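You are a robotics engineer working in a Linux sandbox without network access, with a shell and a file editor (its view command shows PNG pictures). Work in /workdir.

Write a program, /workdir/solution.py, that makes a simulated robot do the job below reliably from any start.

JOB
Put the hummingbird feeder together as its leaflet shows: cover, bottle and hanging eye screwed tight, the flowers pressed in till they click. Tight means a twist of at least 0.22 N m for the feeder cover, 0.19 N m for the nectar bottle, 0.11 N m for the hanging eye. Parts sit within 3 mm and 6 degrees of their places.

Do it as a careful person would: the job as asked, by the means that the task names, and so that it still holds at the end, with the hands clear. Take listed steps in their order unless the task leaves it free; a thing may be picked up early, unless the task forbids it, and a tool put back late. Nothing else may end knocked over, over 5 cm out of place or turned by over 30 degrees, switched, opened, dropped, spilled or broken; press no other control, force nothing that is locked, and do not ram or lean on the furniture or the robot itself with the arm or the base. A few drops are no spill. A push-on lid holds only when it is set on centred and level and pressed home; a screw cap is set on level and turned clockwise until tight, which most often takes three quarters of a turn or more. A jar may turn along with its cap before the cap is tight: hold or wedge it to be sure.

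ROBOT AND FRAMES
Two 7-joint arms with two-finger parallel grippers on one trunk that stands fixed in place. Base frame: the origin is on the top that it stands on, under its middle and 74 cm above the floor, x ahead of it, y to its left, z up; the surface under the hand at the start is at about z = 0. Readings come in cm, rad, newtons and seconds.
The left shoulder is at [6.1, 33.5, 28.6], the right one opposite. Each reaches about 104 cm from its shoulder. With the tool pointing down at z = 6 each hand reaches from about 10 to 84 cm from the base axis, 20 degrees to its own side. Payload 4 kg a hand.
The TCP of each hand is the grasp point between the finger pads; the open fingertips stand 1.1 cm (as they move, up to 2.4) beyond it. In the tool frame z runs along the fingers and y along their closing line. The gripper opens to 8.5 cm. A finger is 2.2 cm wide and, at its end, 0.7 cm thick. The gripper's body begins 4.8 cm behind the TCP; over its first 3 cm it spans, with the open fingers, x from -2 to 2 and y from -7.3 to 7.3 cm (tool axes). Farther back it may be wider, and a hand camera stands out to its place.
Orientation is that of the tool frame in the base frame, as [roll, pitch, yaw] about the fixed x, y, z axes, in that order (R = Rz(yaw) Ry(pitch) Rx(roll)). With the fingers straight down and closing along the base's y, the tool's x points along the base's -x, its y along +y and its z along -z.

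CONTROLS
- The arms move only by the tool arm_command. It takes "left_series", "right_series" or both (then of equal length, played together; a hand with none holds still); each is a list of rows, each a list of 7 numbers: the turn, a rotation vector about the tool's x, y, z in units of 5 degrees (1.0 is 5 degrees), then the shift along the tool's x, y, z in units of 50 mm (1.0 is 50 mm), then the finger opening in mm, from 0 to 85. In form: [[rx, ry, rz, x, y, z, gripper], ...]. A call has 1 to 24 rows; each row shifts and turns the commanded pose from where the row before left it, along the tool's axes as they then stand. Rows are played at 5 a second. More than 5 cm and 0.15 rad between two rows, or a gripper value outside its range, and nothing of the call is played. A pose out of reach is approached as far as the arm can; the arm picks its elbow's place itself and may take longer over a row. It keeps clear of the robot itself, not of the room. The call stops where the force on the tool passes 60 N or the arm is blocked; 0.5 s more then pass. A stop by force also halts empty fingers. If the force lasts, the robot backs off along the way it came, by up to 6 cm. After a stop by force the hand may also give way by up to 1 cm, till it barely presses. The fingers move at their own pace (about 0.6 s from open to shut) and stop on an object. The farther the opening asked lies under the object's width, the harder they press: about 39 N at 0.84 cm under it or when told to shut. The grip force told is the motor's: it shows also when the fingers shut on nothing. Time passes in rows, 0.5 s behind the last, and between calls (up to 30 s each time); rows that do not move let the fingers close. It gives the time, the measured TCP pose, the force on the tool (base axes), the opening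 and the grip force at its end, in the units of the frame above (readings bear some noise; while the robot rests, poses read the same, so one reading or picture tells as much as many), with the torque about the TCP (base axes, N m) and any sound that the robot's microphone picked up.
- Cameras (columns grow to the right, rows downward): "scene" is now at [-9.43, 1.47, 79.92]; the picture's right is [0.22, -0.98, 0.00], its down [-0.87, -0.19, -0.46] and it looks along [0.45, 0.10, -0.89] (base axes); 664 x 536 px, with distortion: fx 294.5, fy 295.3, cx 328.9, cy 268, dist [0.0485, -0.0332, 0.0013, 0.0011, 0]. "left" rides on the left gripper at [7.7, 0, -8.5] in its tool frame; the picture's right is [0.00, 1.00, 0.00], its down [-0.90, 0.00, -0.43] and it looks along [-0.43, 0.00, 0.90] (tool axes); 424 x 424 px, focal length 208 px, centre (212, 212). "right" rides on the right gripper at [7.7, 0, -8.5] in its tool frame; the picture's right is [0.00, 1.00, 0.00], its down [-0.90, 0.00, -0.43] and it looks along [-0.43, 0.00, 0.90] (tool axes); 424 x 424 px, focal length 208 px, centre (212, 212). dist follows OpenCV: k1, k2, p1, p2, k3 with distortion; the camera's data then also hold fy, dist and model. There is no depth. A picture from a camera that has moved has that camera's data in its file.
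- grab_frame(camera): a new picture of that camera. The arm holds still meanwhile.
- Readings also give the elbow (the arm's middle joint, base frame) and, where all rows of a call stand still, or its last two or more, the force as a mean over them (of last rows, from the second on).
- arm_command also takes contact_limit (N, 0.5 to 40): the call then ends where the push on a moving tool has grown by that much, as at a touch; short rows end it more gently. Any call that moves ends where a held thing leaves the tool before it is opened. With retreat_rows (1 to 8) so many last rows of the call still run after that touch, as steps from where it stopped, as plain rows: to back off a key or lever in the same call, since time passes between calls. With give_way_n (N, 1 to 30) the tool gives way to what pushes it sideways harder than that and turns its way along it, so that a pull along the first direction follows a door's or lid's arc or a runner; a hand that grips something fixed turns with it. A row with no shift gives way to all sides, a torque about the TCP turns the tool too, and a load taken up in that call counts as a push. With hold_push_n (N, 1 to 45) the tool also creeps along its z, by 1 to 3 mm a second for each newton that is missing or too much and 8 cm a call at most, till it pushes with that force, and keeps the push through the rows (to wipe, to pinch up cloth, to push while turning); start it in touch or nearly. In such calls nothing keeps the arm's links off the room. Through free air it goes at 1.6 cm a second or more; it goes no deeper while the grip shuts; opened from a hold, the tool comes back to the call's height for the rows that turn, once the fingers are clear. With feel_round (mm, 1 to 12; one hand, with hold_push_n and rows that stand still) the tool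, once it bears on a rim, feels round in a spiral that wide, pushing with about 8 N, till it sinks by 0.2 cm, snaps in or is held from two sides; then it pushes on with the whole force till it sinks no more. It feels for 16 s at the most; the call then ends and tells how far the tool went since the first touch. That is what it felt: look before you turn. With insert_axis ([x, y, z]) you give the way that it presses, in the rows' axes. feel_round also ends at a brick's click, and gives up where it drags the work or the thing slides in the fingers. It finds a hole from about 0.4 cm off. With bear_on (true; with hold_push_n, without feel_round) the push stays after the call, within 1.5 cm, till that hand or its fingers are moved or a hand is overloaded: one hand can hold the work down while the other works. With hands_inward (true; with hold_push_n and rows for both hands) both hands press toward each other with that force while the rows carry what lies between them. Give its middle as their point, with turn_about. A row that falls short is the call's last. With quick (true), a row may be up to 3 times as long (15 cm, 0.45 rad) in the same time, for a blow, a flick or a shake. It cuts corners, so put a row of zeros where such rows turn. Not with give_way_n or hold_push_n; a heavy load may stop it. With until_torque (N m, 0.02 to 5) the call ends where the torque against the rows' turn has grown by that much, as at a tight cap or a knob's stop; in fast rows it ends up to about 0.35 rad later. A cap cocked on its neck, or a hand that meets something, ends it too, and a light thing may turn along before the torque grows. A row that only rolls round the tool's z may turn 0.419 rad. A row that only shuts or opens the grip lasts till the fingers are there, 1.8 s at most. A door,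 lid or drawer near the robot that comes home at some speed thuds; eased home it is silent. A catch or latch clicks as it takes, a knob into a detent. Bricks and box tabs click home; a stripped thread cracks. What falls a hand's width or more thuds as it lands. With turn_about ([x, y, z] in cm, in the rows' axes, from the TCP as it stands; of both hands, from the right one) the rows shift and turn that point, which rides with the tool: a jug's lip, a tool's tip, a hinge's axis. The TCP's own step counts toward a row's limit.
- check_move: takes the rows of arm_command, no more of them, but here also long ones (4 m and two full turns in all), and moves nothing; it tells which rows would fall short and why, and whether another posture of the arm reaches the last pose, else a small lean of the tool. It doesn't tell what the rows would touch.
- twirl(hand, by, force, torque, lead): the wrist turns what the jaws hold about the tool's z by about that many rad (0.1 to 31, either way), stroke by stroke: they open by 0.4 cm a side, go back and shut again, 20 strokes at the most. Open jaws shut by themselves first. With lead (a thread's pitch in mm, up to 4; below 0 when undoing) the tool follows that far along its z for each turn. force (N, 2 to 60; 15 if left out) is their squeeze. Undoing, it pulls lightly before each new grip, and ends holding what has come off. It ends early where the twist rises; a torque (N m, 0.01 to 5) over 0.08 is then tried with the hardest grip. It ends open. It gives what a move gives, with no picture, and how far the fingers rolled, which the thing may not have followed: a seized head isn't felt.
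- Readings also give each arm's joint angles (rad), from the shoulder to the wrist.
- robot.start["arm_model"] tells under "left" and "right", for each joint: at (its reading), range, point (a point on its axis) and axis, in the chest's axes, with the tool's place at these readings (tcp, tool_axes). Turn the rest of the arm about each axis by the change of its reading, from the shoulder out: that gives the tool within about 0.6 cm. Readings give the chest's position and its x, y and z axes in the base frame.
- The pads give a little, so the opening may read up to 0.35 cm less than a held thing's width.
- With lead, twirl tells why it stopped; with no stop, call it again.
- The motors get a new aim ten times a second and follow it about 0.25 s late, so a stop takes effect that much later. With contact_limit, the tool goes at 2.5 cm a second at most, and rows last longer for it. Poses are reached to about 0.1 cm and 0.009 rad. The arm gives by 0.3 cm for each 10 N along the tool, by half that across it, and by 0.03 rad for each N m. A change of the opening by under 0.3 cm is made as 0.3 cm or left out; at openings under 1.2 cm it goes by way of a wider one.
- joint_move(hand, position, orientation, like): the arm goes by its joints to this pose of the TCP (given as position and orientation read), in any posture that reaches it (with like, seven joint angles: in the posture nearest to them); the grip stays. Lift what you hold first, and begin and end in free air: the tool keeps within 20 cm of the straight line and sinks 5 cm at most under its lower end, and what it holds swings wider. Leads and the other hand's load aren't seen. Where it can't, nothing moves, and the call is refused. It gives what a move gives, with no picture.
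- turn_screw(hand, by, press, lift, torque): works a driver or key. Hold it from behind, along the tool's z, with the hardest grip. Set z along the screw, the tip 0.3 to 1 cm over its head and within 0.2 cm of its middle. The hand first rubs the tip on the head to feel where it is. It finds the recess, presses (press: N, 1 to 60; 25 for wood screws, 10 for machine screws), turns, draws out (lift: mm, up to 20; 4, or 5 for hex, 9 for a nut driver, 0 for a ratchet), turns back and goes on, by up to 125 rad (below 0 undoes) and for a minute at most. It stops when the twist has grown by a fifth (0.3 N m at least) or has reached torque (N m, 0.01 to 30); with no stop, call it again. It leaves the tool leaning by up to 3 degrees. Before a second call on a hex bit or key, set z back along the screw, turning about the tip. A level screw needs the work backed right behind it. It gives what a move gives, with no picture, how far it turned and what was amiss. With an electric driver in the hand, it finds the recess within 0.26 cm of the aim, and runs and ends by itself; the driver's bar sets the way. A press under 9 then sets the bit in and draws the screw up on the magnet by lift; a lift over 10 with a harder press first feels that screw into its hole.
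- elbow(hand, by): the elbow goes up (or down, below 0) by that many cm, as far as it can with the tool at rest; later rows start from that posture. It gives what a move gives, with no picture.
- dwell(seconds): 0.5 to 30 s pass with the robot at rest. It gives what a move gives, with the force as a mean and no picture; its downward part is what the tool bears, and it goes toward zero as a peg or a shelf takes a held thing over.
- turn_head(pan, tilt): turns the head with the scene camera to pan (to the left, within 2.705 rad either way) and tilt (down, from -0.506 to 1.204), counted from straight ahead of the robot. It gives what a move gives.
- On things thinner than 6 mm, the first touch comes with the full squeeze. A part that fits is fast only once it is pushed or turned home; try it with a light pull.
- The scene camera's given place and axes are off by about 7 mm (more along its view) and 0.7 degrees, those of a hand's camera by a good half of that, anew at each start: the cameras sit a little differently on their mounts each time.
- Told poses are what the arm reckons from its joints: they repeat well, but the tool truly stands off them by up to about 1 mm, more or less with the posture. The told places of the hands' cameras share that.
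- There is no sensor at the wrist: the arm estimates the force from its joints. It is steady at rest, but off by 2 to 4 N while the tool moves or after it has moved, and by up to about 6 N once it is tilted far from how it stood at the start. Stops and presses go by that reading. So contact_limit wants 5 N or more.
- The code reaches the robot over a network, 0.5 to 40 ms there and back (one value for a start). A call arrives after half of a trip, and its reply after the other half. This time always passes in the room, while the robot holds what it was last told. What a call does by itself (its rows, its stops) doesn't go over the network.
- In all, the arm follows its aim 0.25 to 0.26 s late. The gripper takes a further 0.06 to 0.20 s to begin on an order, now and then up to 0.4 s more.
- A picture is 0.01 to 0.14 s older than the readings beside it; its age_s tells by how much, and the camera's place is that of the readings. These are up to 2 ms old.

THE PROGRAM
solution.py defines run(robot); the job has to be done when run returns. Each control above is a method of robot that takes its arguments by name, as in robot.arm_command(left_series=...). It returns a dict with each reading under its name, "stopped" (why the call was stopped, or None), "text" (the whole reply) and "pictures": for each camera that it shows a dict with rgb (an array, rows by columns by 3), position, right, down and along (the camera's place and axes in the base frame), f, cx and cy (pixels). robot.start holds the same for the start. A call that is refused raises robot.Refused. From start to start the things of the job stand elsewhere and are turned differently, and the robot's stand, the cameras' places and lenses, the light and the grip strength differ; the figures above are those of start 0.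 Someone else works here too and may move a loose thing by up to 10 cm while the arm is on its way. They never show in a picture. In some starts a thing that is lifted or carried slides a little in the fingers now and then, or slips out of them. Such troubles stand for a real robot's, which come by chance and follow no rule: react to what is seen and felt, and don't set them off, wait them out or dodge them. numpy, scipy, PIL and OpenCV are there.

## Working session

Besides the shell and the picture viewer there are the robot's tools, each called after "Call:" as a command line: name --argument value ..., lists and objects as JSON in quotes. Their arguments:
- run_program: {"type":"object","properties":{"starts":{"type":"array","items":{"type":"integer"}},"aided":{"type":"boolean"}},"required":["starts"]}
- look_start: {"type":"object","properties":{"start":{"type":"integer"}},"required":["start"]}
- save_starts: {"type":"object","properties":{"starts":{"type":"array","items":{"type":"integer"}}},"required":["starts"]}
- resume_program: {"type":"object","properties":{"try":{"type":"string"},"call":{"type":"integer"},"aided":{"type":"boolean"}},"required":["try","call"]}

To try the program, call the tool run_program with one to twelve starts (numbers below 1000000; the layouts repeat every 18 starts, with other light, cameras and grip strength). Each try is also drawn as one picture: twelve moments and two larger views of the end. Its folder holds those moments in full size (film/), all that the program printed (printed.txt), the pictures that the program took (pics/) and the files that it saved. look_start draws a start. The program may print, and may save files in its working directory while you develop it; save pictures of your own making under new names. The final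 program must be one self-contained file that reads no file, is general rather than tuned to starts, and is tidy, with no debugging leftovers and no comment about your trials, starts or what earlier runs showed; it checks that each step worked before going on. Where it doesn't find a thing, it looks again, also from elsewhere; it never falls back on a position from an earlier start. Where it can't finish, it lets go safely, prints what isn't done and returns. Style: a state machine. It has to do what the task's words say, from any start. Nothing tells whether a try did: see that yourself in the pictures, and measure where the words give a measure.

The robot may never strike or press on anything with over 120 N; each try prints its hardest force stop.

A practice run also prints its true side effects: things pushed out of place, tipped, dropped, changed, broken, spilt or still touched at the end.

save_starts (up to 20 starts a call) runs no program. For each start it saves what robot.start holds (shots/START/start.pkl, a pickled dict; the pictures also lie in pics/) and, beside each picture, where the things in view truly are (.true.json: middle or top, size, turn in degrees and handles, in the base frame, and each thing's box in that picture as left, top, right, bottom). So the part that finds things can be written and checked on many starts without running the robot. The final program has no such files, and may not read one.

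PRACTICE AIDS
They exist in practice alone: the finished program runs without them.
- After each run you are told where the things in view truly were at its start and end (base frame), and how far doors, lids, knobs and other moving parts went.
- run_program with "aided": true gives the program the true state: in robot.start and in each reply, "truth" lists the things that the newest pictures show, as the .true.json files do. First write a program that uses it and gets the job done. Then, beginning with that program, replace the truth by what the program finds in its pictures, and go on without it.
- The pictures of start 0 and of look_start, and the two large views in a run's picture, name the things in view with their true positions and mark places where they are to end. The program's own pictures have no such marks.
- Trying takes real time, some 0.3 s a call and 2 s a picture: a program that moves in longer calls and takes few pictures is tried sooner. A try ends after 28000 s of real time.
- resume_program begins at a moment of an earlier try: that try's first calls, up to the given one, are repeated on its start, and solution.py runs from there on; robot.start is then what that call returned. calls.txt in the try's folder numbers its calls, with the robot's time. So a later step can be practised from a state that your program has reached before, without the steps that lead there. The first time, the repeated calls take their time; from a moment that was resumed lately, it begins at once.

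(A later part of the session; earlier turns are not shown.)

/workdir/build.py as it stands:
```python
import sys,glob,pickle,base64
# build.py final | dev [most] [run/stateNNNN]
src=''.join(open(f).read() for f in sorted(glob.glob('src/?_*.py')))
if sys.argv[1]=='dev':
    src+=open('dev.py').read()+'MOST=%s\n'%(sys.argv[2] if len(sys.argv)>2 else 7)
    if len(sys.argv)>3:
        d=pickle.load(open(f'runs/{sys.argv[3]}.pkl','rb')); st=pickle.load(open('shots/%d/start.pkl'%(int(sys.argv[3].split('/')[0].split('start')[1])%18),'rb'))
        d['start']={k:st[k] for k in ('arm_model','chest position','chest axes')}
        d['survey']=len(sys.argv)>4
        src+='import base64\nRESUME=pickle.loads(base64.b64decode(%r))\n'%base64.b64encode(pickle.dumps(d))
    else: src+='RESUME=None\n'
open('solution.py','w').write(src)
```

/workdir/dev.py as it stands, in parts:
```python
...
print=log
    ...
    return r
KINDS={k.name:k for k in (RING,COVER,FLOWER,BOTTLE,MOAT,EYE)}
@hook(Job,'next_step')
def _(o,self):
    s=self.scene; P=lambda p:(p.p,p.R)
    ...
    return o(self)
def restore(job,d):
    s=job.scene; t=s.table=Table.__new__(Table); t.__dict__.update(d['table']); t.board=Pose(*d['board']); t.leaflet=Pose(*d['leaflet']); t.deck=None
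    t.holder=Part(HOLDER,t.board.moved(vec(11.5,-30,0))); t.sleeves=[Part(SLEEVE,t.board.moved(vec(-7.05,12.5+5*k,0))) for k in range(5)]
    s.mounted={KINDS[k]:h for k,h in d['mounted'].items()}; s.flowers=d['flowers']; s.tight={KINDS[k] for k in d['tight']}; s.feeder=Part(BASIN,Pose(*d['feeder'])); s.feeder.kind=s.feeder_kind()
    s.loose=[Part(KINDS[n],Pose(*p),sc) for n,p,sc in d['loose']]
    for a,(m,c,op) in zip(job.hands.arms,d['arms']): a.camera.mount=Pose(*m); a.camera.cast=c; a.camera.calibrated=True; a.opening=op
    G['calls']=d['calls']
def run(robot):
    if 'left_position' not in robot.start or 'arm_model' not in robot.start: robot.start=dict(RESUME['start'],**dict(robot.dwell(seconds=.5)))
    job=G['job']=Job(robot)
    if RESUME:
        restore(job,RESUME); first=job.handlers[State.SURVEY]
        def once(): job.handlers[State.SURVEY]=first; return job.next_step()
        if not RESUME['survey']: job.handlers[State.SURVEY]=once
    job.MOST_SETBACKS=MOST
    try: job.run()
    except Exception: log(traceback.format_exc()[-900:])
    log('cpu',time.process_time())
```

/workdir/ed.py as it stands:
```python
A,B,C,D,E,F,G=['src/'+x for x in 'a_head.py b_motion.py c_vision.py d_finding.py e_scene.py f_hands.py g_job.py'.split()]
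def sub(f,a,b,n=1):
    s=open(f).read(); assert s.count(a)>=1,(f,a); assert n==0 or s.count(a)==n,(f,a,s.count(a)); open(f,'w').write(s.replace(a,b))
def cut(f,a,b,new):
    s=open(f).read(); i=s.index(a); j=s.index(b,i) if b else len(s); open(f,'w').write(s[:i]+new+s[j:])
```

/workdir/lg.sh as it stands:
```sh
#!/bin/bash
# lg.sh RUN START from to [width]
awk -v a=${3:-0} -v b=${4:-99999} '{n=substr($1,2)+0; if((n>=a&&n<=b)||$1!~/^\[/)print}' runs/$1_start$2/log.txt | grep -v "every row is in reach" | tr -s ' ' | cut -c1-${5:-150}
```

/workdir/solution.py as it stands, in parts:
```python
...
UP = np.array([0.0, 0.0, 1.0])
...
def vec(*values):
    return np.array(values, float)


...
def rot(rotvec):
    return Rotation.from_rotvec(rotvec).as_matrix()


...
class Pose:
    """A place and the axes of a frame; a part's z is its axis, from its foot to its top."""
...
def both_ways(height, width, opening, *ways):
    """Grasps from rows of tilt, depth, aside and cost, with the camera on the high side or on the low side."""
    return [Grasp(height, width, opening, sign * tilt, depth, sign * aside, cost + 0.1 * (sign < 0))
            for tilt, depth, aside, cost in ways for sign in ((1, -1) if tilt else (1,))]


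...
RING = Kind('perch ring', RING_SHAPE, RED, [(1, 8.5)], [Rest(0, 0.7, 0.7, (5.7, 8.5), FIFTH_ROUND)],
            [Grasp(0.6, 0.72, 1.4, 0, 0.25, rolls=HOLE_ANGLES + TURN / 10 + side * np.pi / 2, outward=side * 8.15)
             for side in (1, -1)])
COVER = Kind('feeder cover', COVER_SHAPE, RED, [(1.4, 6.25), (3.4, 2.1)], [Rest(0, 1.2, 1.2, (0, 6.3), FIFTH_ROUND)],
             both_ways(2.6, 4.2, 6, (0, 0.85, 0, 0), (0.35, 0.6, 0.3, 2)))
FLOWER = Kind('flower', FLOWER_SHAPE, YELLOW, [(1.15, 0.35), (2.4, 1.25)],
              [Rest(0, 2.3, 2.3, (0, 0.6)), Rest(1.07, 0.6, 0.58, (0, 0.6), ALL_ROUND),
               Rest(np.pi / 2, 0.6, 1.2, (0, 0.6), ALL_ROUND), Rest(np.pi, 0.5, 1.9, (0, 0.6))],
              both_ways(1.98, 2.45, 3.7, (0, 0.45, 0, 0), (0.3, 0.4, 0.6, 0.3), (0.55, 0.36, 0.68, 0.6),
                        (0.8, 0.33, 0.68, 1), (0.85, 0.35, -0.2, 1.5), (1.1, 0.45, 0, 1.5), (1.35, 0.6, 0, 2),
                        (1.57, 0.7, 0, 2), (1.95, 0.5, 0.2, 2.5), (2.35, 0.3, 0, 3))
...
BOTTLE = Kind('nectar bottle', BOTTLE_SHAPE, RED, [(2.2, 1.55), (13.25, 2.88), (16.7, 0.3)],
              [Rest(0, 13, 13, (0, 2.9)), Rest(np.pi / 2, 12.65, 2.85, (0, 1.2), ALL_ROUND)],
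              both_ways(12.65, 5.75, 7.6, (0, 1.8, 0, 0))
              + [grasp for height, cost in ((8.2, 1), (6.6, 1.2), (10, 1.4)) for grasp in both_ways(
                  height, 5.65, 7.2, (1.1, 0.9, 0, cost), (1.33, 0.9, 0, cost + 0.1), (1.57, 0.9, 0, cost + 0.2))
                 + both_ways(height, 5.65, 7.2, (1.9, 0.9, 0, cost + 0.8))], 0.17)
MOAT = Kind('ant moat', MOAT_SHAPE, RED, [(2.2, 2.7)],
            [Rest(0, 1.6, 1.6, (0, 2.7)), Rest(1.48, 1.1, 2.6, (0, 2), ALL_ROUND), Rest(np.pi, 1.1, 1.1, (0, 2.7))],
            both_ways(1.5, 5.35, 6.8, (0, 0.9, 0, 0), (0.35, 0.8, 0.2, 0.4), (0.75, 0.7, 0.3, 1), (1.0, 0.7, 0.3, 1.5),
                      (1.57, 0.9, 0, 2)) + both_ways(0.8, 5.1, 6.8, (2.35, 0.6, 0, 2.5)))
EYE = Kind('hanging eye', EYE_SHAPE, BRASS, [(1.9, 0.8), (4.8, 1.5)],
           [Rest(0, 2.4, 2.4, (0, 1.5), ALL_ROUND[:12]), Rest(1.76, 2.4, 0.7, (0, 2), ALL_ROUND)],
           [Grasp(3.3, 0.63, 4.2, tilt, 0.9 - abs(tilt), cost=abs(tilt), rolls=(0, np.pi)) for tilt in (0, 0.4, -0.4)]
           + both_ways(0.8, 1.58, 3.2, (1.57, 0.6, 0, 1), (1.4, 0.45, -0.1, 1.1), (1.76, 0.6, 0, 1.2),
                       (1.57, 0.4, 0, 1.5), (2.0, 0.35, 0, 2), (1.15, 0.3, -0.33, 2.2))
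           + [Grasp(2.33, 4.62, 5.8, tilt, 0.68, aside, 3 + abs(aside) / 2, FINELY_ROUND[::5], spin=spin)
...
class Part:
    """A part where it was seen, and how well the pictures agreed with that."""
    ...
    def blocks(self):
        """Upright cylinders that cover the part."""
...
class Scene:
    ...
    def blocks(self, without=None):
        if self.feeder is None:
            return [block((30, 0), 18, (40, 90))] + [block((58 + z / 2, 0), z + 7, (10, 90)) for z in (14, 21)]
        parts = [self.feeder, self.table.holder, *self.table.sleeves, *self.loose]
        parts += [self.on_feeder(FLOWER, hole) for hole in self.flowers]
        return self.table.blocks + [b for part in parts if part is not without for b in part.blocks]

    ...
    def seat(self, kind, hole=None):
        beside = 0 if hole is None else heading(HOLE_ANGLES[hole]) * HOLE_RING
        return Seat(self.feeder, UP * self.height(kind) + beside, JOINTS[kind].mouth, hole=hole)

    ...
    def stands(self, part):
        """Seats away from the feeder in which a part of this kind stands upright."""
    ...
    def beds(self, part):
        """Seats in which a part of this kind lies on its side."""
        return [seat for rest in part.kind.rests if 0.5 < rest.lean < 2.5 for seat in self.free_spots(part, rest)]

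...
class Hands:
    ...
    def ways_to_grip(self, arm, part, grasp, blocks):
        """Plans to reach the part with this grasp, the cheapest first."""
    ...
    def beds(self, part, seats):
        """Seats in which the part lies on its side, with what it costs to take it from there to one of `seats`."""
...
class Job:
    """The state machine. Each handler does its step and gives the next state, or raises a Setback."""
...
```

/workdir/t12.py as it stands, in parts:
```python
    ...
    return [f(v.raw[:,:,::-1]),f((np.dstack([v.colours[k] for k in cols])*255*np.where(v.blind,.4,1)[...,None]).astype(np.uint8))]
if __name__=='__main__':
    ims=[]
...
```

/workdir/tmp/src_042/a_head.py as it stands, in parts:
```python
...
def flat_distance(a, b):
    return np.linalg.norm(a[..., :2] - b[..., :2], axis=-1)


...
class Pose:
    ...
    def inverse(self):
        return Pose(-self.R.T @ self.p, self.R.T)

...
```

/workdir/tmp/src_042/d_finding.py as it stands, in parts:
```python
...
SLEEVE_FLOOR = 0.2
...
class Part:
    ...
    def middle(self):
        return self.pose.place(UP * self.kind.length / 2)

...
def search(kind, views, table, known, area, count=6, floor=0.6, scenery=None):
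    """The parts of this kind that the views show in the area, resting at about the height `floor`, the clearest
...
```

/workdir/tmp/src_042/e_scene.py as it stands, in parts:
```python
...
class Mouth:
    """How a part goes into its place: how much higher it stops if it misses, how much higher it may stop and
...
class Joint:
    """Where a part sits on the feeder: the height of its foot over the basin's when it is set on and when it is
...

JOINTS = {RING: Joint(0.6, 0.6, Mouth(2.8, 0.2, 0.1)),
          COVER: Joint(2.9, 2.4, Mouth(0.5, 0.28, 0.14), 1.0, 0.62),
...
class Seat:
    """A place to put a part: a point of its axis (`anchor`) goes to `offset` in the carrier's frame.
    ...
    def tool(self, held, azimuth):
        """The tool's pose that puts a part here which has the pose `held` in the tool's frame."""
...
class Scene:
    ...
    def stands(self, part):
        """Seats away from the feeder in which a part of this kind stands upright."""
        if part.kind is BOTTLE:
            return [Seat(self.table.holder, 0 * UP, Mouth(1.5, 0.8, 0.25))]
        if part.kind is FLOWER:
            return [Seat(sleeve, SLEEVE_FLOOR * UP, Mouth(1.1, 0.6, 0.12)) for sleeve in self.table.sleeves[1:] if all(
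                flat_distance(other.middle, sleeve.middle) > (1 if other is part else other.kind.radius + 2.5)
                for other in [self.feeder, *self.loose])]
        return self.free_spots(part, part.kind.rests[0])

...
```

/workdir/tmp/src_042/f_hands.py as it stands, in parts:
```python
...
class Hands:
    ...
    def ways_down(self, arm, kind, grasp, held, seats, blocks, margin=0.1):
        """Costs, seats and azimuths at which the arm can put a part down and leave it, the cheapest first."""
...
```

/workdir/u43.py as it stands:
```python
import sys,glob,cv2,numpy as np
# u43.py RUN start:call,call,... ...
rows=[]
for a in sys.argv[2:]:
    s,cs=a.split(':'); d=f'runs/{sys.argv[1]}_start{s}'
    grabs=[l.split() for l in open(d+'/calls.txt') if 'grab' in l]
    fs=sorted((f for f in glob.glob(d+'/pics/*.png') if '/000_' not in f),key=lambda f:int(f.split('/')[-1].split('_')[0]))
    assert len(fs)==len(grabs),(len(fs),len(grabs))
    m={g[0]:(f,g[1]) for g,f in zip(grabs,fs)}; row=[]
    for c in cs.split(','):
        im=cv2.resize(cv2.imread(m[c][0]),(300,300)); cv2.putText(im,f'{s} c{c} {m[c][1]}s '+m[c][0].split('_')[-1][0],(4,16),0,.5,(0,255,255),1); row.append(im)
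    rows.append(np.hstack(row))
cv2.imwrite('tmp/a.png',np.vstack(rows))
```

View /workdir/tmp/a.png

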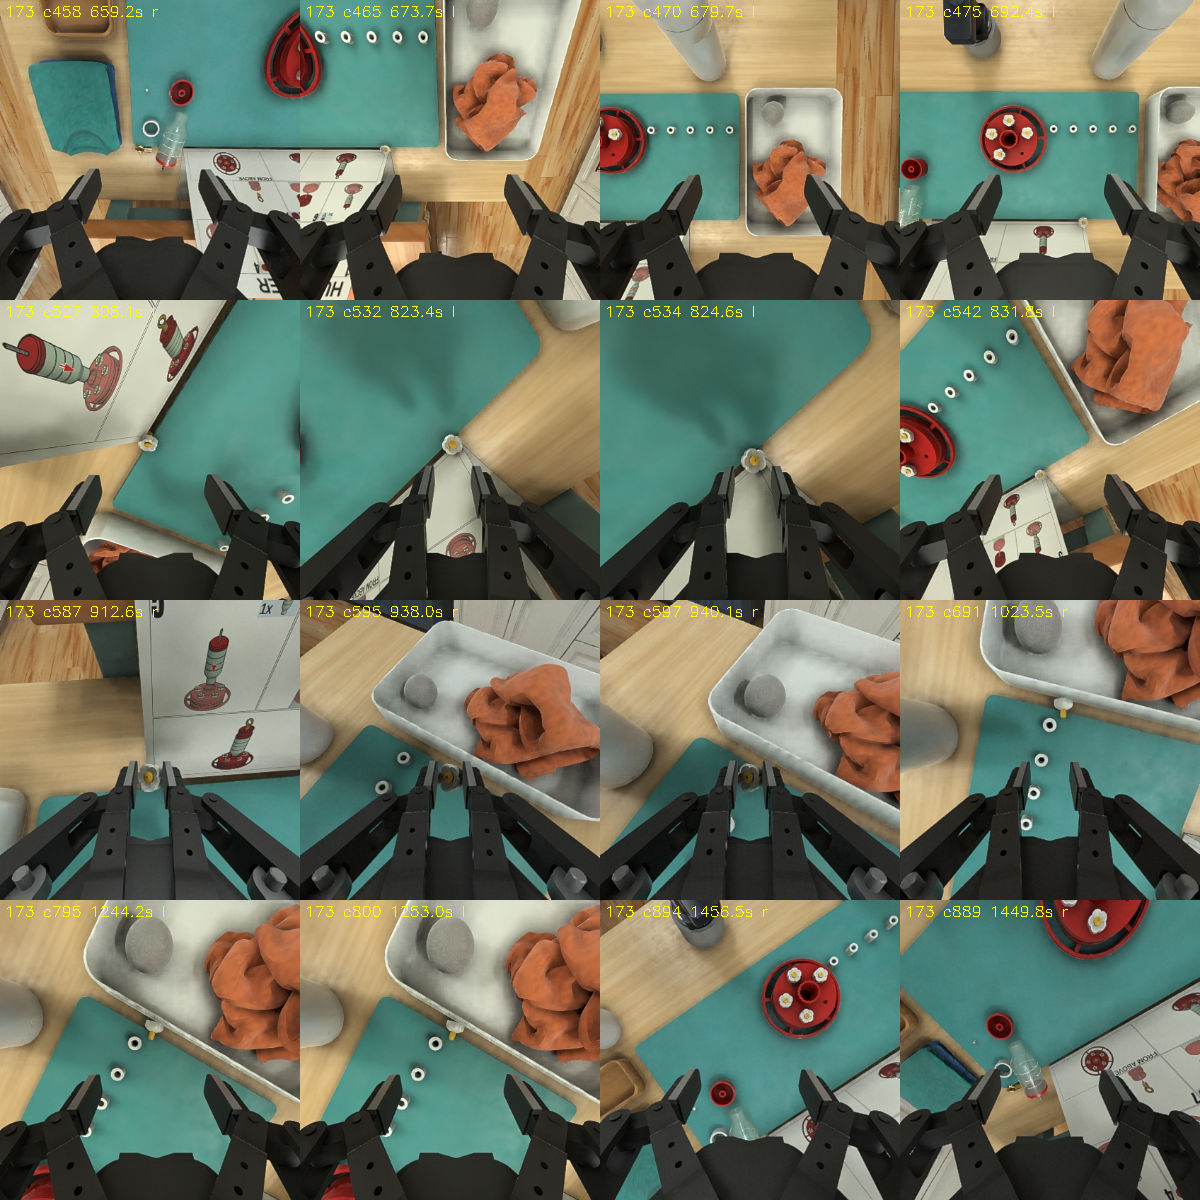

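```bash
cd /workdir && python3 - <<'EOF'
import glob,re
for f in sorted(glob.glob('runs/03[6-9]*/log.txt')+glob.glob('runs/04[01]*/log.txt')):
    L=open(f).read().split('\n')
    for i,l in enumerate(L):
        if 'plan' in l and 'to sleeve' in l:
            out=[f.split('/')[1][:12],l.split(']')[0][1:],re.search(r'(left|right)',l).group(1)[0],re.search(r'tilt \S+ h \S+',l).group(0)]
            lean=sl=None
            for m in L[i+1:i+25]:
                if 'plan' in m or 'setback' in m: out.append('-> '+m.split('] ')[1][:40]); break
                if 'seen flower' in m: lean=re.search(r'lean (\d+)',m).group(1)
                if 'seen sleeve' in m: sl=re.search(r'\[[^\]]*\] lean',m).group(0)[:-5]
                if 'lowered' in m: out+=['lean',lean,sl,m.split('lowered')[1].split('tool')[0][:150]]; break
            print(*out)
EOF
```

```text
036_start74 63 170s r tilt 0.30 h 1.98 lean 0 [28.69 38.57  1.55]  [0.04] at [ 0.02 -0.03  0.04] 
036_start81 277 441s l tilt -0.85 h 1.98 ->   plan right flower tilt 0.85 h 1.98 cos
036_start81 283 463s r tilt 0.85 h 1.98 lean 61 [23.6  38.62  1.55]  [0.12] at [-0.09  0.05  0.12] 
036_start85 298 509s r tilt 1.10 h 1.98 lean 90 [23.96 38.46  1.55]  [0.01] at [-0.01  0.12  0.01] 
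036_start86 314 574s l tilt -0.85 h 1.98 lean 90 [23.8 28.6  1.6]  [0.14] at [ 0.02 -0.06  0.14] 
039_start101 332 532s r tilt 1.10 h 1.98 lean 61 [23.85 38.37  1.55]  [1.08, 0.11] at [-0.07  0.13  0.11] 
039_start92 115 205s r tilt 0.30 h 1.98 lean 0 [28.64 38.66  1.55]  [-0.02] at [-0.   -0.03 -0.02] 
039_start95 119 229s r tilt 0.00 h 1.98 lean 0 [23.74 28.47  1.55]  [0.05] at [-0.01  0.01  0.05] 
039_start98 347 503s r tilt 1.10 h 1.98 lean 90 [28.91 48.5   1.55]  [0.03] at [-0.11  0.06  0.03] 
040_start110 63 109s r tilt 0.30 h 1.98 lean 0 [28.81 38.73  1.55]  [0.47] at [-0.02  0.04  0.47] 
040_start113 118 214s r tilt 0.00 h 1.98 lean 0 [23.74 28.62  1.55]  [0.03] at [0.03 0.05 0.03] 
040_start119 339 465s r tilt 1.10 h 1.98 lean 90 [23.72 38.46  1.55]  [0.03] at [0.03 0.08 0.03] 
041_start128 66 115s r tilt 0.30 h 1.98 lean 0 [28.79 38.6   1.55]  [0.03] at [ 0.05 -0.03  0.03] 
041_start137 344 538s r tilt 1.10 h 1.98
```

```bash
cd /workdir && python3 build.py dev 4 && python3 -c "import solution"
```

```text
(no output)
```

Call:
run_program --starts '[173]' --aided true

```text
start 173: the program ran to its end; ended at 1617 s after 1095 calls; force stops 0; side effects: none; picture: runs/045_start173/film.png
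truly, at the start (base frame, cm): perch ring middle [37.5, 29.5, 1.4], turned -90.0 degrees; ant moat middle [33.9, -17.2, 2.0], turned -90.0 degrees; feeder cover middle [22.5, -16.6, 2.6], turned -82.0 degrees; feeding flower middle [14.4, 9.1, 2.1], turned 167.0 degrees; feeding flower middle [15.7, 32.5, 2.1], turned 131.0 degrees; feeding flower middle [15.5, -4.9, 2.1], turned -60.0 degrees; feeding flower middle [12.2, 25.8, 1.2], turned -89.0 degrees; feeding flower middle [18.9, 39.3, 2.1], turned 133.0 degrees; nectar bottle middle [46.3, -18.8, 3.7], turned 74.0 degrees; hanging eye middle [48.8, -26.3, 0.9], turned -9.0 degrees; hummingbird feeder leaflet middle [58.3, 6.0, 13.3], turned -90.0 degrees; teal board middle [30.9, 6.0, 1.3], turned -90.0 degrees; orange t-shirt middle [36.9, 53.2, 3.8], its own corners (two of the hem, then the upper outer ends) [[35.4, 51.2, 0.5], [36.2, 56.3, 0.6], [33.4, 61.6, 0.5], [42.0, 48.6, 0.5]], the middle of its top edge [36.5, 55.8, 7.4], 18% lying open; nectar basin middle [26.4, 8.5, 2.6], turned -90.0 degrees; wash basket middle [31.9, 54.0, 2.8], turned -90.0 degrees; dryer ball middle [19.7, 49.5, 3.2], turned -90.0 degrees
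truly, at the end (base frame, cm): perch ring middle [26.0, 9.1, 2.0], turned 173.0 degrees; ant moat middle [26.0, 9.1, 19.1], turned -91.0 degrees; feeder cover middle [26.0, 9.1, 5.0], turned -78.0 degrees; feeding flower middle [28.8, 12.3, 4.7], turned 152.0 degrees; feeding flower middle [29.9, 7.4, 4.7], turned 141.0 degrees; feeding flower middle [25.6, 4.8, 4.7], turned -74.0 degrees; feeding flower middle [21.8, 8.2, 4.7], turned -90.0 degrees; feeding flower middle [23.8, 12.8, 4.7], turned 158.0 degrees; nectar bottle middle [26.0, 9.1, 13.1], turned -48.0 degrees; hanging eye middle [26.0, 9.1, 22.6], turned 165.0 degrees; dryer ball middle [19.7, 49.5, 3.2], turned -90.0 degrees; orange t-shirt middle [36.9, 53.2, 3.8], its own corners (two of the hem, then the upper outer ends) [[35.4, 51.2, 0.5], [36.2, 56.3, 0.6], [33.4, 61.6, 0.5], [42.0, 48.6, 0.5]], the middle of its top edge [36.5, 55.8, 7.4], 18% lying open; wash basket middle [31.9, 54.0, 2.8], turned -90.0 degrees; folded teal t-shirt middle [39.0, -41.3, 3.1], turned -89.0 degrees; wooden tray middle [19.0, -38.0, 1.6], turned -90.0 degrees; folded blue t-shirt middle [38.8, -41.0, 1.0], turned -91.0 degrees
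[128 223s] setback: the perch ring does not sit in its place
[228 367s] setback: the perch ring does not sit in its place
[1089 1617s] the feeder is put together
```

```bash
cd /workdir && ./lg.sh 045 173 60 335 190 | grep -v push
```

```text
[62 107s] stock ring [37.47 29.36 1.42] lean 0 ERR [-0.03 -0.14 0.02] t0 0.82
[62 107s] stock cover [ 22.47 -16.71 2.58] lean 0 ERR [-0.03 -0.11 -0.02] t0 0.69
[62 107s] stock bottle [ 46.25 -18.81 3.72] lean 91 ERR [-0.05 -0.01 0.02] t91 0.39
[62 107s] stock moat [ 33.93 -17.28 1.98] lean 0 ERR [ 0.03 -0.08 -0.02] t0 0.84
[62 107s] stock eye [ 48.67 -25.4 1.08] lean 106 ERR [-0.13 0.9 0.18] t88 0.47
[62 107s] stock flower [18.87 39.18 2.11] lean 0 ERR [-0.03 -0.12 0.01] t0 0.75
[62 107s] stock flower [12.17 25.61 1.29] lean 94 ERR [-0.03 -0.19 0.09] t90 0.79
[62 107s] stock flower [15.51 -4.96 2.12] lean 0 ERR [ 0.01 -0.06 0.02] t0 0.70
[62 107s] stock flower [14.4 8.95 2.12] lean 0 ERR [ 0. -0.15 0.02] t0 0.68
[62 107s] stock flower [15.59 32.38 2.11] lean 0 ERR [-0.11 -0.12 0.01] t0 0.63
[87 161s] stock ring [37.47 29.36 1.42] lean 0 ERR [-0.03 -0.14 0.02] t0 0.82
[87 161s] stock cover [ 22.47 -16.71 2.58] lean 0 ERR [-0.03 -0.11 -0.02] t0 0.69
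[87 161s] stock bottle [ 46.25 -18.81 3.72] lean 91 ERR [-0.05 -0.01 0.02] t91 0.39
[87 161s] stock moat [ 33.93 -17.28 1.98] lean 0 ERR [ 0.03 -0.08 -0.02] t0 0.84
[87 161s] stock flower [18.87 39.18 2.11] lean 0 ERR [-0.03 -0.12 0.01] t0 0.75
[87 161s] stock flower [12.17 25.61 1.29] lean 94 ERR [-0.03 -0.19 0.09] t90 0.79
[87 161s] stock flower [15.51 -4.96 2.12] lean 0 ERR [ 0.01 -0.06 0.02] t0 0.70
[87 161s] stock flower [14.4 8.95 2.12] lean 0 ERR [ 0. -0.15 0.02] t0 0.68
[87 161s] stock flower [15.59 32.38 2.11] lean 0 ERR [-0.11 -0.12 0.01] t0 0.63
[87 161s] stock eye [ 48.46 -25.98 1.08] lean 99 ERR [-0.34 0.32 0.18] t88 0.66
[87 161s] step: put the perch ring over the basin
[87 161s] seen ring [37.47 29.36 1.42] lean 0 ERR [-0.03 -0.14 0.02] t0 moved 0.00 score 0.82
[96 187s] plan right perch ring tilt 0.00 h 0.60 cost 0.59 tool z [ 0. 0. -1.] to feeder
[96 187s] seen ring [37.46 29.49 1.49] lean 0 ERR [-0.04 -0.01 0.09] t0 moved 0.16 score 0.82
[98 188s] seen ring [37.44 29.52 1.46] lean 1 ERR [-0.06 0.02 0.06] t0 moved 0.05 score 0.78
[107 195s] gap 0.51
[109 196s] held ring [37.64 29.27 5.36] lean 2 ERR [-0.06 0.07 -0.24] t0 ch [-0.35 -0.05 0.23] 1.6d TRUE [-0.44 8.06 2.29]
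[114 201s] held ring [23.37 5.54 9.28] lean 1 ERR [ 0.07 0.04 -0.22] t1 ch [-0.09 0.05 -0.01] 0.1d TRUE [-0.52 8.1 2.3 ]
[114 201s] seen feeder [26.4 8.5 2.6] lean 0 ERR [0. 0. 0.] t0 moved 0.08 score 0.94
[116 202s] held ring [26.45 8.42 6.26] lean 0 ERR [ 0.05 -0.08 -0.24] t2 ch [-0.04 0.02 -0.01] 0.1d TRUE [-0.47 8.05 2.28]
[116 202s] seen feeder [26.4 8.5 2.61] lean 0 ERR [0. 0. 0.01] t0 moved 0.01 score 0.96
[119 208s] lowered [0.18] at [ 0.03 -0.04 0.18] tool z [-0.02 0.01 -1. ]
[128 223s] seen feeder [26.29 8.57 2.62] lean 0 ERR [-0.11 0.07 0.02] t0 moved 0.13 score 0.29
[128 223s] on feeder ring [26.39 8.44 3.52] lean 6 ERR [-0.01 -0.06 -0.08] t7 share 0.75
[128 223s] setback: the perch ring does not sit in its place
[128 223s] step: recover
[130 226s] step: look the table over
[164 273s] seen feeder [26.14 8.35 2.63] lean 0 ERR [-0.26 -0.15 0.03] t0 moved 0.33 score 0.32
[164 273s] on feeder ring [26.34 8.36 3.51] lean 6 ERR [-0.06 -0.14 -0.09] t7 share 0.89
[164 273s] read [] {}
[164 273s] stock ring [26.34 8.36 3.51] lean 6 ERR [-0.06 -0.14 -0.09] t7 0.89
[164 273s] stock cover [ 22.47 -16.72 2.6 ] lean 0 ERR [-0.03 -0.12 0. ] t0 0.68
[164 273s] stock bottle [ 46.25 -18.93 3.68] lean 90 ERR [-0.05 -0.13 -0.02] t91 0.43
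[164 273s] stock moat [ 33.89 -17.35 1.96] lean 0 ERR [-0.01 -0.15 -0.04] t0 0.89
[164 273s] stock eye [ 49.03 -25.92 0.7 ] lean 101 ERR [ 0.23 0.38 -0.2 ] t88 0.35
[164 273s] stock flower [15.45 -5.03 2.11] lean 0 ERR [-0.05 -0.13 0.01] t0 0.68
[164 273s] stock flower [12.07 25.76 1.22] lean 90 ERR [-0.13 -0.04 0.02] t90 0.70
[164 273s] stock flower [14.36 8.95 2.11] lean 0 ERR [-0.04 -0.15 0.01] t0 0.62
[164 273s] stock flower [15.57 32.4 2.11] lean 0 ERR [-0.13 -0.1 0.01] t0 0.59
[164 273s] stock flower [18.76 39.22 2.11] lean 0 ERR [-0.14 -0.08 0.01] t0 0.55
[197 335s] stock ring [26.34 8.36 3.51] lean 6 ERR [-0.06 -0.14 -0.09] t7 0.89
[197 335s] stock cover [ 22.47 -16.72 2.6 ] lean 0 ERR [-0.03 -0.12 0. ] t0 0.68
[197 335s] stock bottle [ 46.25 -18.93 3.68] lean 90 ERR [-0.05 -0.13 -0.02] t91 0.43
[197 335s] stock moat [ 33.89 -17.35 1.96] lean 0 ERR [-0.01 -0.15 -0.04] t0 0.89
[197 335s] stock flower [15.45 -5.03 2.11] lean 0 ERR [-0.05 -0.13 0.01] t0 0.68
[197 335s] stock flower [12.07 25.76 1.22] lean 90 ERR [-0.13 -0.04 0.02] t90 0.70
[197 335s] stock flower [14.36 8.95 2.11] lean 0 ERR [-0.04 -0.15 0.01] t0 0.62
[197 335s] stock flower [15.57 32.4 2.11] lean 0 ERR [-0.13 -0.1 0.01] t0 0.59
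[197 335s] stock flower [18.76 39.22 2.11] lean 0 ERR [-0.14 -0.08 0.01] t0 0.55
[197 335s] stock eye [ 48.8 -25.94 0.85] lean 94 ERR [-0. 0.36 -0.05] t88 0.54
[197 335s] step: put the perch ring over the basin
[197 335s] seen ring [26.34 8.36 3.51] lean 6 ERR [-0.06 -0.14 -0.09] t7 moved 0.00 score 0.89
[201 341s] plan right perch ring tilt 0.00 h 0.60 cost 0.22 tool z [ 0.05 -0.09 -0.99] to feeder
[201 341s] seen ring [26.34 8.54 3.6 ] lean 7 ERR [-0.06 0.04 -0. ] t7 moved 0.26 score 0.85
[203 343s] seen ring [26.34 8.53 3.61] lean 7 ERR [-0.06 0.03 0.01] t7 moved 0.03 score 0.84
[206 346s] gap 0.67
[208 347s] held ring [26.05 8.68 5.81] lean 8 ERR [-0.15 -0.02 0.91] t9 ch [0.42 0.1 0.73] 5.1d TRUE [ 0.41 -7.97 3.95]
[213 349s] held ring [28.87 5.61 8.27] lean 6 ERR [-0.13 0.01 -0.13] t7 ch [0.13 0.14 1.02] 6.1d TRUE [ 0.41 -7.95 3.92]
[213 349s] seen feeder [26.38 8.69 2.59] lean 0 ERR [ 0.08 -0.11 -0.01] t0 moved 0.43 score 0.94
[215 350s] held ring [26.39 8.72 6.51] lean 0 ERR [-0.11 -0.08 -0.19] t1 ch [-0.03 -0.02 0.03] 0.5d TRUE [ 0.43 -7.94 3.88]
[215 350s] seen feeder [26.36 8.68 2.59] lean 0 ERR [ 0.06 -0.12 -0.01] t0 moved 0.02 score 0.96
[219 356s] lowered [0.19] at [-0.05 -0.02 0.19] tool z [-0.04 -0.19 -0.98]
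[228 367s] seen feeder [26.43 8.92 2.61] lean 0 ERR [0.03 0.12 0.01] t0 moved 0.25 score 0.22
[228 367s] on feeder ring [26.3 8.78 3.6 ] lean 7 ERR [-0.1 -0.02 -0.1 ] t9 share 0.78
[228 367s] setback: the perch ring does not sit in its place
[228 367s] step: recover
[230 370s] step: look the table over
[261 431s] seen feeder [26.41 8.75 2.62] lean 0 ERR [ 0.01 -0.05 0.02] t0 moved 0.23 score 0.31
[261 431s] on feeder ring [26.35 8.68 3.57] lean 6 ERR [-0.05 -0.12 -0.13] t9 share 0.83
[261 431s] read [] {}
[261 431s] stock ring [26.35 8.68 3.57] lean 6 ERR [-0.05 -0.12 -0.13] t9 0.83
[261 431s] stock cover [ 22.5 -16.67 2.64] lean 0 ERR [-0. -0.07 0.04] t0 0.78
[261 431s] stock bottle [ 46.24 -18.79 3.71] lean 91 ERR [-0.06 0.01 0.01] t91 0.36
[261 431s] stock moat [ 33.89 -17.2 1.98] lean 0 ERR [-0.01 -0. -0.02] t0 0.91
[261 431s] stock eye [ 48.51 -25.86 1.06] lean 102 ERR [-0.29 0.44 0.16] t88 0.59
[261 431s] stock flower [12.19 25.59 1.36] lean 93 ERR [-0.01 -0.21 0.16] t90 0.73
[261 431s] stock flower [14.38 8.99 2.11] lean 0 ERR [-0.02 -0.11 0.01] t0 0.62
[261 431s] stock flower [15.66 32.36 2.12] lean 0 ERR [-0.04 -0.14 0.02] t0 0.62
[261 431s] stock flower [18.9 39.16 2.1 ] lean 0 ERR [-0. -0.14 0. ] t0 0.60
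[261 431s] stock flower [15.45 -5. 2.1 ] lean 0 ERR [-0.05 -0.1 0. ] t0 0.59
[261 431s] step: put the perch ring over the basin
[261 431s] seen ring [26.35 8.68 3.57] lean 6 ERR [-0.05 -0.12 -0.13] t9 moved 0.00 score 0.83
[270 459s] plan right perch ring tilt 0.00 h 0.60 cost 0.34 tool z [-0.08 -0.07 -0.99] to feeder
[270 459s] seen ring [26.36 8.79 3.64] lean 9 ERR [-0.04 -0.01 -0.06] t9 moved 0.23 score 0.85
[272 460s] seen ring [26.35 8.77 3.65] lean 9 ERR [-0.05 -0.03 -0.05] t9 moved 0.03 score 0.83
[279 466s] gap 0.58
[281 468s] held ring [25.97 8.55 6.44] lean 9 ERR [-0.13 -0.15 -0.06] t10 ch [0.36 0.07 0.4 ] 2.7d TRUE [ 0.17 -8.07 2.62]
[286 470s] held ring [29.2 11.62 9.28] lean 0 ERR [-0.1 -0.08 -0.12] t1 ch [-0.01 0.05 0.01] 0.3d TRUE [ 0.21 -8.07 2.59]
[286 470s] seen feeder [25.94 8.66 2.59] lean 0 ERR [-0.06 0.06 -0.01] t0 moved 0.48 score 0.93
[288 471s] held ring [25.94 8.62 6.47] lean 1 ERR [-0.06 -0.08 -0.13] t1 ch [ 0.01 0.01 -0.03] 0.5d TRUE [ 0.26 -8.03 2.54]
[288 471s] seen feeder [25.95 8.62 2.58] lean 0 ERR [-0.05 0.02 -0.02] t0 moved 0.05 score 0.90
[303 489s] lowered [0.25, -0.11] at [ 0.02 -0.01 -0.11] tool z [ 0.03 -0.02 -1. ]
[312 502s] seen feeder [25.99 8.6 2.6 ] lean 0 ERR [-0.01 -0. 0. ] t0 moved 0.06 score 0.76
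[312 502s] on feeder ring [25.99 8.6 1.99] lean 0 ERR [-0.11 0. -0.01] t0 share 0.91
[312 502s] step: set the cover on
[312 502s] seen cover [ 22.5 -16.67 2.64] lean 0 ERR [-0. -0.07 0.04] t0 moved 0.00 score 0.78
[322 525s] plan left feeder cover tilt 0.00 h 2.60 cost 1.09 tool z [ 0. 0. -1.] to feeder
[322 525s] seen cover [ 22.47 -16.79 2.59] lean 0 ERR [-0.03 -0.19 -0.01] t0 moved 0.13 score 0.81
[324 526s] seen cover [ 22.45 -16.73 2.6 ] lean 0 ERR [-0.05 -0.13 -0. ] t0 moved 0.06 score 0.74
[331 534s] gap 4.16
[333 535s] held cover [ 22.52 -16.8 6.77] lean 0 ERR [ 0.02 -0.1 -0.03] t0 ch [-0.01 -0.08 -0.01] 0.3d TRUE [-0.01 0.03 2.26]
```

```bash
cd /workdir && ./lg.sh 045 173 380 700 170 | grep -E "plan|held flower|lowered|pressed|gap|sleeve|seen flower" | tail -22; python3 - <<'EOF'
import glob,re
r=[]
for f in sorted(glob.glob('runs/03[6-9]*/log.txt')+glob.glob('runs/04[015]*/log.txt')):
    L=open(f).read().split('\n'); ring=False
    for i,l in enumerate(L):
        if 'plan' in l: ring='perch ring' in l
        if ring and 'lowered' in l:
            bad=any('does not sit' in m for m in L[i+1:i+5])
            r.append(l.split('lowered')[1].split(' at')[0].strip().replace(' ','')+('!' if bad else ''))
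print(' '.join(r))
EOF
```

```text
[538 800s] seen flower [36.9 -6.07 2.16] lean 90 ERR [-0. -0.07 0.06] t90 moved 0.00 score 0.00
[542 810s] plan right flower tilt 1.10 h 1.98 cost 3.11 tool z [-0.07 0.45 -0.89] to sleeve
[542 810s] seen flower [36.86 -6.01 2.1 ] lean 90 ERR [-0.04 -0.01 -0. ] t90 moved 0.11 score 0.74
[544 811s] seen flower [36.86 -6. 2.08] lean 90 ERR [-0.04 -0. -0.02] t90 moved 0.02 score 0.76
[551 817s] gap 2.43
[553 818s] held flower [36.85 -6.06 6.3 ] lean 94 ERR [-0.05 -0.06 0.1 ] t90 ch [-0.02 0.02 -0.14] 4.2d TRUE [-0.67 -0.03 2.37]
[571 856s] held flower [23.66 33.38 7.11] lean 0 ERR [-0.14 -0.02 0.11] t4 ch [-0.05 -0.09 -0.09] 0.2d TRUE [-0.8 0.05 2.28]
[571 856s] seen sleeve [23.65 33.63 1.55] lean 0 moved 0.31 score 0.50
[573 857s] held flower [23.69 33.67 4.93] lean 0 ERR [-0.11 0.07 0.13] t4 ch [ 0. -0.02 0.01] 0.2d TRUE [-0.86 0.05 2.22]
[573 857s] seen sleeve [23.66 33.66 1.55] lean 0 moved 0.03 score 0.32
[591 874s] lowered [1.08, 1.22, 0.16] at [-0.06 -0.11 0.16] tool z [ 0.46 0.8 -0.39]
[593 877s] seen flower [23.59 33.55 2.46] lean 0 ERR [-0.11 0.05 0.16] t0 moved 0.00 score 0.00
[599 899s] plan right flower tilt 0.30 h 1.98 cost 0.79 tool z [-0.03 0.29 -0.96] to feeder
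[599 899s] seen flower [23.64 33.58 2.3 ] lean 0 ERR [-0.06 0.08 0. ] t0 moved 0.18 score 0.69
[601 900s] seen flower [23.66 33.57 2.31] lean 0 ERR [-0.04 0.07 0.01] t0 moved 0.02 score 0.73
[612 909s] gap 2.30
[614 910s] held flower [23.54 33.72 6.24] lean 0 ERR [-0.06 0.02 0.04] t1 ch [ 0.12 -0.05 0.04] 0.0d TRUE [-0.74 0.01 2.84]
[619 914s] held flower [30.83 -1.48 12.07] lean 0 ERR [-0.17 -0.08 -0.03] t1 ch [ 0.07 -0.04 0.02] 0.0d TRUE [-0.76 0.04 2.77]
[621 917s] held flower [21.62 7.87 7.47] lean 0 ERR [-0.18 -0.03 -0.03] t1 ch [0.04 0.01 0.01] 0.0d TRUE [-0.75 0.01 2.77]
[628 926s] pressed [0.17] at [-0.02 0.03 0.01] tool z [-0.28 0.09 -0.96]
[634 935s] plan right nectar bottle tilt -1.33 h 8.20 cost 1.43 tool z [-0.24 0.08 -0.97] to feeder
[647 945s] gap 5.60
[-0.21] [-0.2] [-0.73] [-0.27]! [-0.13] [-0.08] [-0.15] [-0.14] [-0.05] [-0.16] [-0.23] [-0.15] [-0.12] [-0.05] [-0.08] [0.64,-0.06] [-0.03] [0.02] [-0.23] [-0.11] [-0.22] [-0.2] [-0.17] [0.02] [-0.55] [1.19,-0.12] [-0.16] [-0.2] [-0.25] [-0.15] [-0.23] [-0.13] [-0.12] [-0.2] [2.32,2.35,0.8,2.65,2.44,2.64,2.64,2.63,2.43,2.61,-0.18] [-0.15] [-0.54] [-0.48] [-0.19] [-0.06] [-0.16] [-0.15] [-0.12] [-0.11] [-0.22] [-0.19] [-0.29] [-0.55] [-0.32] [0.18] [0.19] [0.25,-0.11]
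```

```bash
cd /workdir && ls runs/045_start173/state*.pkl | tr '\n' ' ' && cat > u44.py <<'EOF'
import sys,pickle,time,numpy as np
src=''.join(open(f).read() for f in sorted(__import__('glob').glob('src/?_*.py')))
dev=open('dev.py').read(); exec(src)
exec("G={}\nKINDS={k.name:k for k in (RING,COVER,FLOWER,BOTTLE,MOAT,EYE)}\n"+dev[dev.index('def restore'):dev.index('def run(')])
class Fake:
    def __init__(s,l): s.start=pickle.load(open(f'shots/{l}/start.pkl','rb'))
def load(state):
    job=Job(Fake(int(state.split('/')[0].split('start')[1])%18)); restore(job,pickle.load(open(f'runs/{state}.pkl','rb'))); return job
def lying(mid,head,lean,kind=FLOWER):
    R=rot(UP*(head+np.pi/2))@rot([lean,0,0]); return Part(kind,Pose(vec(*mid)-R[:,2]*kind.length/2,R),0.7)
def first_plan(job,part):
    scene,hands=job.scene,job.hands; scene.loose=[p for p in scene.loose if p.kind is not part.kind]+[part]
    seats=[scene.seat(FLOWER,h) for h in range(5) if h not in scene.flowers]
    for cramped in (False,True):
        for name,places in (('goal',lambda:seats),('stand',lambda:scene.stands(part)),('bed',lambda:hands.beds(part,[*seats,*scene.stands(part)]))):
            plans=hands.plans(part,places(),cramped)
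            if plans: p=plans[0]; return f'{name} cramped={cramped} {p.arm.side} tilt {p.grasp.tilt} h {p.grasp.height} aside {p.grasp.aside} cost {p.cost:.1f}'
def can_grip(job,part,grasps):
    scene,hands=job.scene,job.hands; blocks=scene.blocks(part)
    return any(hands.ways_to_grip(arm,part,g.cramped,blocks) for g in grasps for arm in hands.arms)
if __name__=='__main__':
    job=load(sys.argv[1]); print(job.scene.flowers,job.scene.table.board.p)
    for extra in ([],both_ways(1.98,2.45,3.7,(1.95,0.5,-0.6,3)),both_ways(1.98,2.45,3.7,(2.2,0.4,-0.6,3))):
        old=FLOWER.grasps; FLOWER.grasps=old+extra
        for lean in (1.57,1.75,1.9):
            for y in (41.0,41.3): print(len(extra),lean,y,first_plan(job,lying((25.0,y,1.3),np.pi/2,lean)))
        FLOWER.grasps=old
EOF
python3 - <<'EOF'
import pickle,glob
for f in sorted(glob.glob('/workdir/runs/045_start173/state*.pkl')): d=pickle.load(open(f,'rb')); print(f[-8:-4],len(d['flowers']),end='; ')
EOF
```

```text
runs/045_start173/state0087.pkl runs/045_start173/state0197.pkl runs/045_start173/state0261.pkl runs/045_start173/state0312.pkl runs/045_start173/state0349.pkl runs/045_start173/state0391.pkl runs/045_start173/state0421.pkl runs/045_start173/state0450.pkl runs/045_start173/state0482.pkl runs/045_start173/state0510.pkl runs/045_start173/state0630.pkl runs/045_start173/state0784.pkl runs/045_start173/state0844.pkl runs/045_start173/state0892.pkl runs/045_start173/state0974.pkl runs/045_start173/state1076.pkl 0087 0; 0197 0; 0261 0; 0312 0; 0349 0; 0391 0; 0421 1; 0450 2; 0482 3; 0510 4; 0630 5; 0784 5; 0844 5; 0892 5; 0974 5; 1076 5; 
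```

```bash
cd /workdir && time python3 u44.py 045_start173/state0510
```

```text
Still running in the background as job /tmp/bash_jobs.1000/56bf15aa6125 (pid 13439).
```

```bash
cat /tmp/bash_jobs.1000/56bf15aa6125/stdout /tmp/bash_jobs.1000/56bf15aa6125/stderr; nproc; uptime; env | grep -i thread
```

```text
{1: True, 4: True, 0: True, 2: True} [30.92193875  5.92273241  0.89998063]
0 1.57 41.0 None
0 1.57 41.3 None
0 1.75 41.0 None
0 1.75 41.3 None
0 1.9 41.0 None
0 1.9 41.3 None
2 1.57 41.0 None
2 1.57 41.3 None
2 1.75 41.0 None
2 1.75 41.3 None
2 1.9 41.0 None
2 1.9 41.3 None
2 1.57 41.0 None
2 1.57 41.3 None
2 1.75 41.0 None
2 1.75 41.3 None
2 1.9 41.0 None
2 1.9 41.3 None

real	9m41.622s
user	9m6.467s
sys	0m29.911s
2
 16:23:48 up 16:34,  0 users,  load average: 0.53, 0.80, 0.52
```

```bash
cd /workdir && cat > e.py <<'EOF'
from ed import *
sub(E,"RING: Joint(0.6, 0.6, Mouth(2.8, 0.2, 0.1))","RING: Joint(0.6, 0.6, Mouth(2.8, 0.1, 0.1))")
sub(E,'''        """Seats away from the feeder in which a part of this kind stands upright."""
''','''        """Seats away from the feeder in which a part of this kind stands upright. The outermost sleeve is the last
        choice, since a flower that topples there falls off the board."""
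''')
sub(E,"""            return [Seat(sleeve, SLEEVE_FLOOR * UP, Mouth(1.1, 0.6, 0.12)) for sleeve in self.table.sleeves[1:] if all(
                flat_distance(other.middle, sleeve.middle) > (1 if other is part else other.kind.radius + 2.5)
                for other in [self.feeder, *self.loose])]
""","""            return [Seat(sleeve, SLEEVE_FLOOR * UP, Mouth(1.1, 0.6, 0.12), tolls=(toll,))
                    for sleeve, toll in zip(self.table.sleeves[1:], (0, 0, 0.1, 1.0))
                    if all(flat_distance(other.middle, sleeve.middle) > (1 if other is part else other.kind.radius + 2.5)
                           for other in [self.feeder, *self.loose])]
""")
sub(E,"""    `tolls` tell for each heading of a lying part how hard it is to go on from there.\"\"\"""","""    `tolls` tell for each heading of the part how hard it is to go on from there.\"\"\"""")
sub(E,"""                    if all(flat_distance(other.middle, sleeve.middle) > (1 if other is part else other.kind.radius + 2.5)
                           for other in [self.feeder, *self.loose])]
""","""                    if all(flat_distance(near.middle, sleeve.middle) > (1 if near is part else near.kind.radius + 2.5)
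                           for near in [self.feeder, *self.loose])]
""")
EOF
python3 e.py && awk 'length>120' src/*.py | wc -l && cat > u45.py <<'EOF'
import sys; sys.argv=['x']
from u44 import *
for st,mid,head in (('045_start173/state0510',(36.9,-6.0,2.1),1.7),('045_start173/state0510',(12.2,25.8,1.2),3.1),('045_start173/state0510',(38,30,2.1),0.3)):
    job=load(st); scene,hands=job.scene,job.hands; part=lying(mid,head,np.pi/2)
    scene.loose=[p for p in scene.loose if p.kind is not FLOWER]+[part]; t=time.time()
    seats=scene.stands(part); plans=hands.plans(part,seats)
    if not plans: print(mid,'none'); continue
    p=plans[0]; w=hands.ways_down(p.arm,FLOWER,p.grasp,p.grasp.tool(0).inverse(),seats,scene.blocks(part))
    print(mid,p.arm.side,p.grasp.tilt,'%.2f'%p.cost,[(round(c,2),round(s.carrier.middle[1],1)) for c,s,a in w[:4]],'%.0fs'%(time.time()-t))
EOF
timeout 400 python3 u45.py; grep grab runs/044_start179/calls.txt | awk '$2>600 && $2<830 {printf "%s:%s ", $1,$2}'; echo; grep joint runs/044_start179/calls.txt | awk '$2>600 {printf "%s:%s ", $1,$2}'
```

```text
0
(36.9, -6.0, 2.1) right 0.85 1.71 [(np.float64(0.0), np.float64(23.4)), (np.float64(0.0), np.float64(28.4)), (np.float64(0.0), np.float64(23.4)), (np.float64(0.01), np.float64(28.4))] 2s
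(12.2, 25.8, 1.2) none
(38, 30, 2.1) left -0.85 2.38 [(np.float64(0.0), np.float64(28.4)), (np.float64(0.0), np.float64(23.4)), (np.float64(0.0), np.float64(23.4)), (np.float64(0.0), np.float64(28.4))] 2s
459:604.1 464:617.7 472:639.3 474:640.4 479:645.6 489:660.0 494:669.0 497:670.5 505:693.4 508:694.8 512:705.5 516:717.2 521:729.5 525:736.2 527:737.4 534:743.1 539:749.0 541:750.1 554:764.3 556:765.7 
462:617.0 483:651.7 492:668.3 519:728.8 647:956.3 648:961.2 656:975.1 
```

```bash
cd /workdir && cat > u46.py <<'EOF'
# one crop per try: the last check picture that looks most squarely at the far flower
import sys,glob,json,cv2,numpy as np
run=sys.argv[1]; tiles=[]
for a in sys.argv[2:]:
    s,*v=a.split(','); v=np.array(v,float).reshape(-1,2); c=v[0]; d=4*c-v[1:].sum(0); P=np.r_[c+4.3*d/np.linalg.norm(d),5.8]
    fs=sorted((f for f in glob.glob(f'runs/{run}_start{s}/pics/*.png') if 'scene' not in f),key=lambda f:int(f.split('/')[-1].split('_')[0]))[-4:]
    ds=[json.load(open(f[:-4]+'.json')) for f in fs]
    k=int(np.argmax([(np.array(x['position'][:2])-c)@d for x in ds])); x=ds[k]; im=cv2.imread(fs[k])
    l=np.array([x['right'],x['down'],x['along']])@(P-np.array(x['position'])); u=l[:2]/l[2]*x['f']+[x['cx'],x['cy']]
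    big=cv2.copyMakeBorder(im,80,80,80,80,cv2.BORDER_CONSTANT); q=np.clip(u,0,423).astype(int)+80
    t=cv2.resize(big[q[1]-60:q[1]+60,q[0]-60:q[0]+60],(240,240),interpolation=cv2.INTER_CUBIC)
    cv2.circle(t,(120,120),34,(255,255,0),1); cv2.putText(t,s,(4,16),0,.5,(0,255,255),1); tiles.append(t)
cv2.imwrite('tmp/fifth.png',np.hstack(tiles))
EOF
python3 u46.py 044 156,26.9,9.1,22.6,9.9,24.8,5.3,29.8,6.0,26.3,13.4 157,26.6,9.0,22.8,6.9,27.4,4.8,28.4,12.9,23.4,11.9 159,26.6,19.2,22.3,18.8,24.9,23.2,30.3,17.1,25.7,15.0 160,26.1,8.8,25.1,13.0,29.4,6.1,21.8,9.1,24.5,4.8 177,26.4,18.7,22.1,18.1,24.4,22.5,30.2,16.7,25.7,14.4 && python3 u43.py 044 179:474,479,489,494 && python3 -c "
import cv2,numpy as np
cv2.imwrite('tmp/b.png',np.vstack([cv2.imread('tmp/fifth.png'),cv2.imread('tmp/a.png')]))" && awk '$1>=479 && $1<=489 {printf "%s:%s:%s ", $1,$2,substr($4,1,4)}' runs/044_start179/calls.txt
```

```text
479:645.6:grab 480:646.4:arm_ 481:649.0:chec 482:649.8:arm_ 483:651.7:join 484:652.4:arm_ 485:653.3:arm_ 486:654.6:arm_ 487:654.7:chec 488:660.0:arm_ 489:660.0:grab 
```

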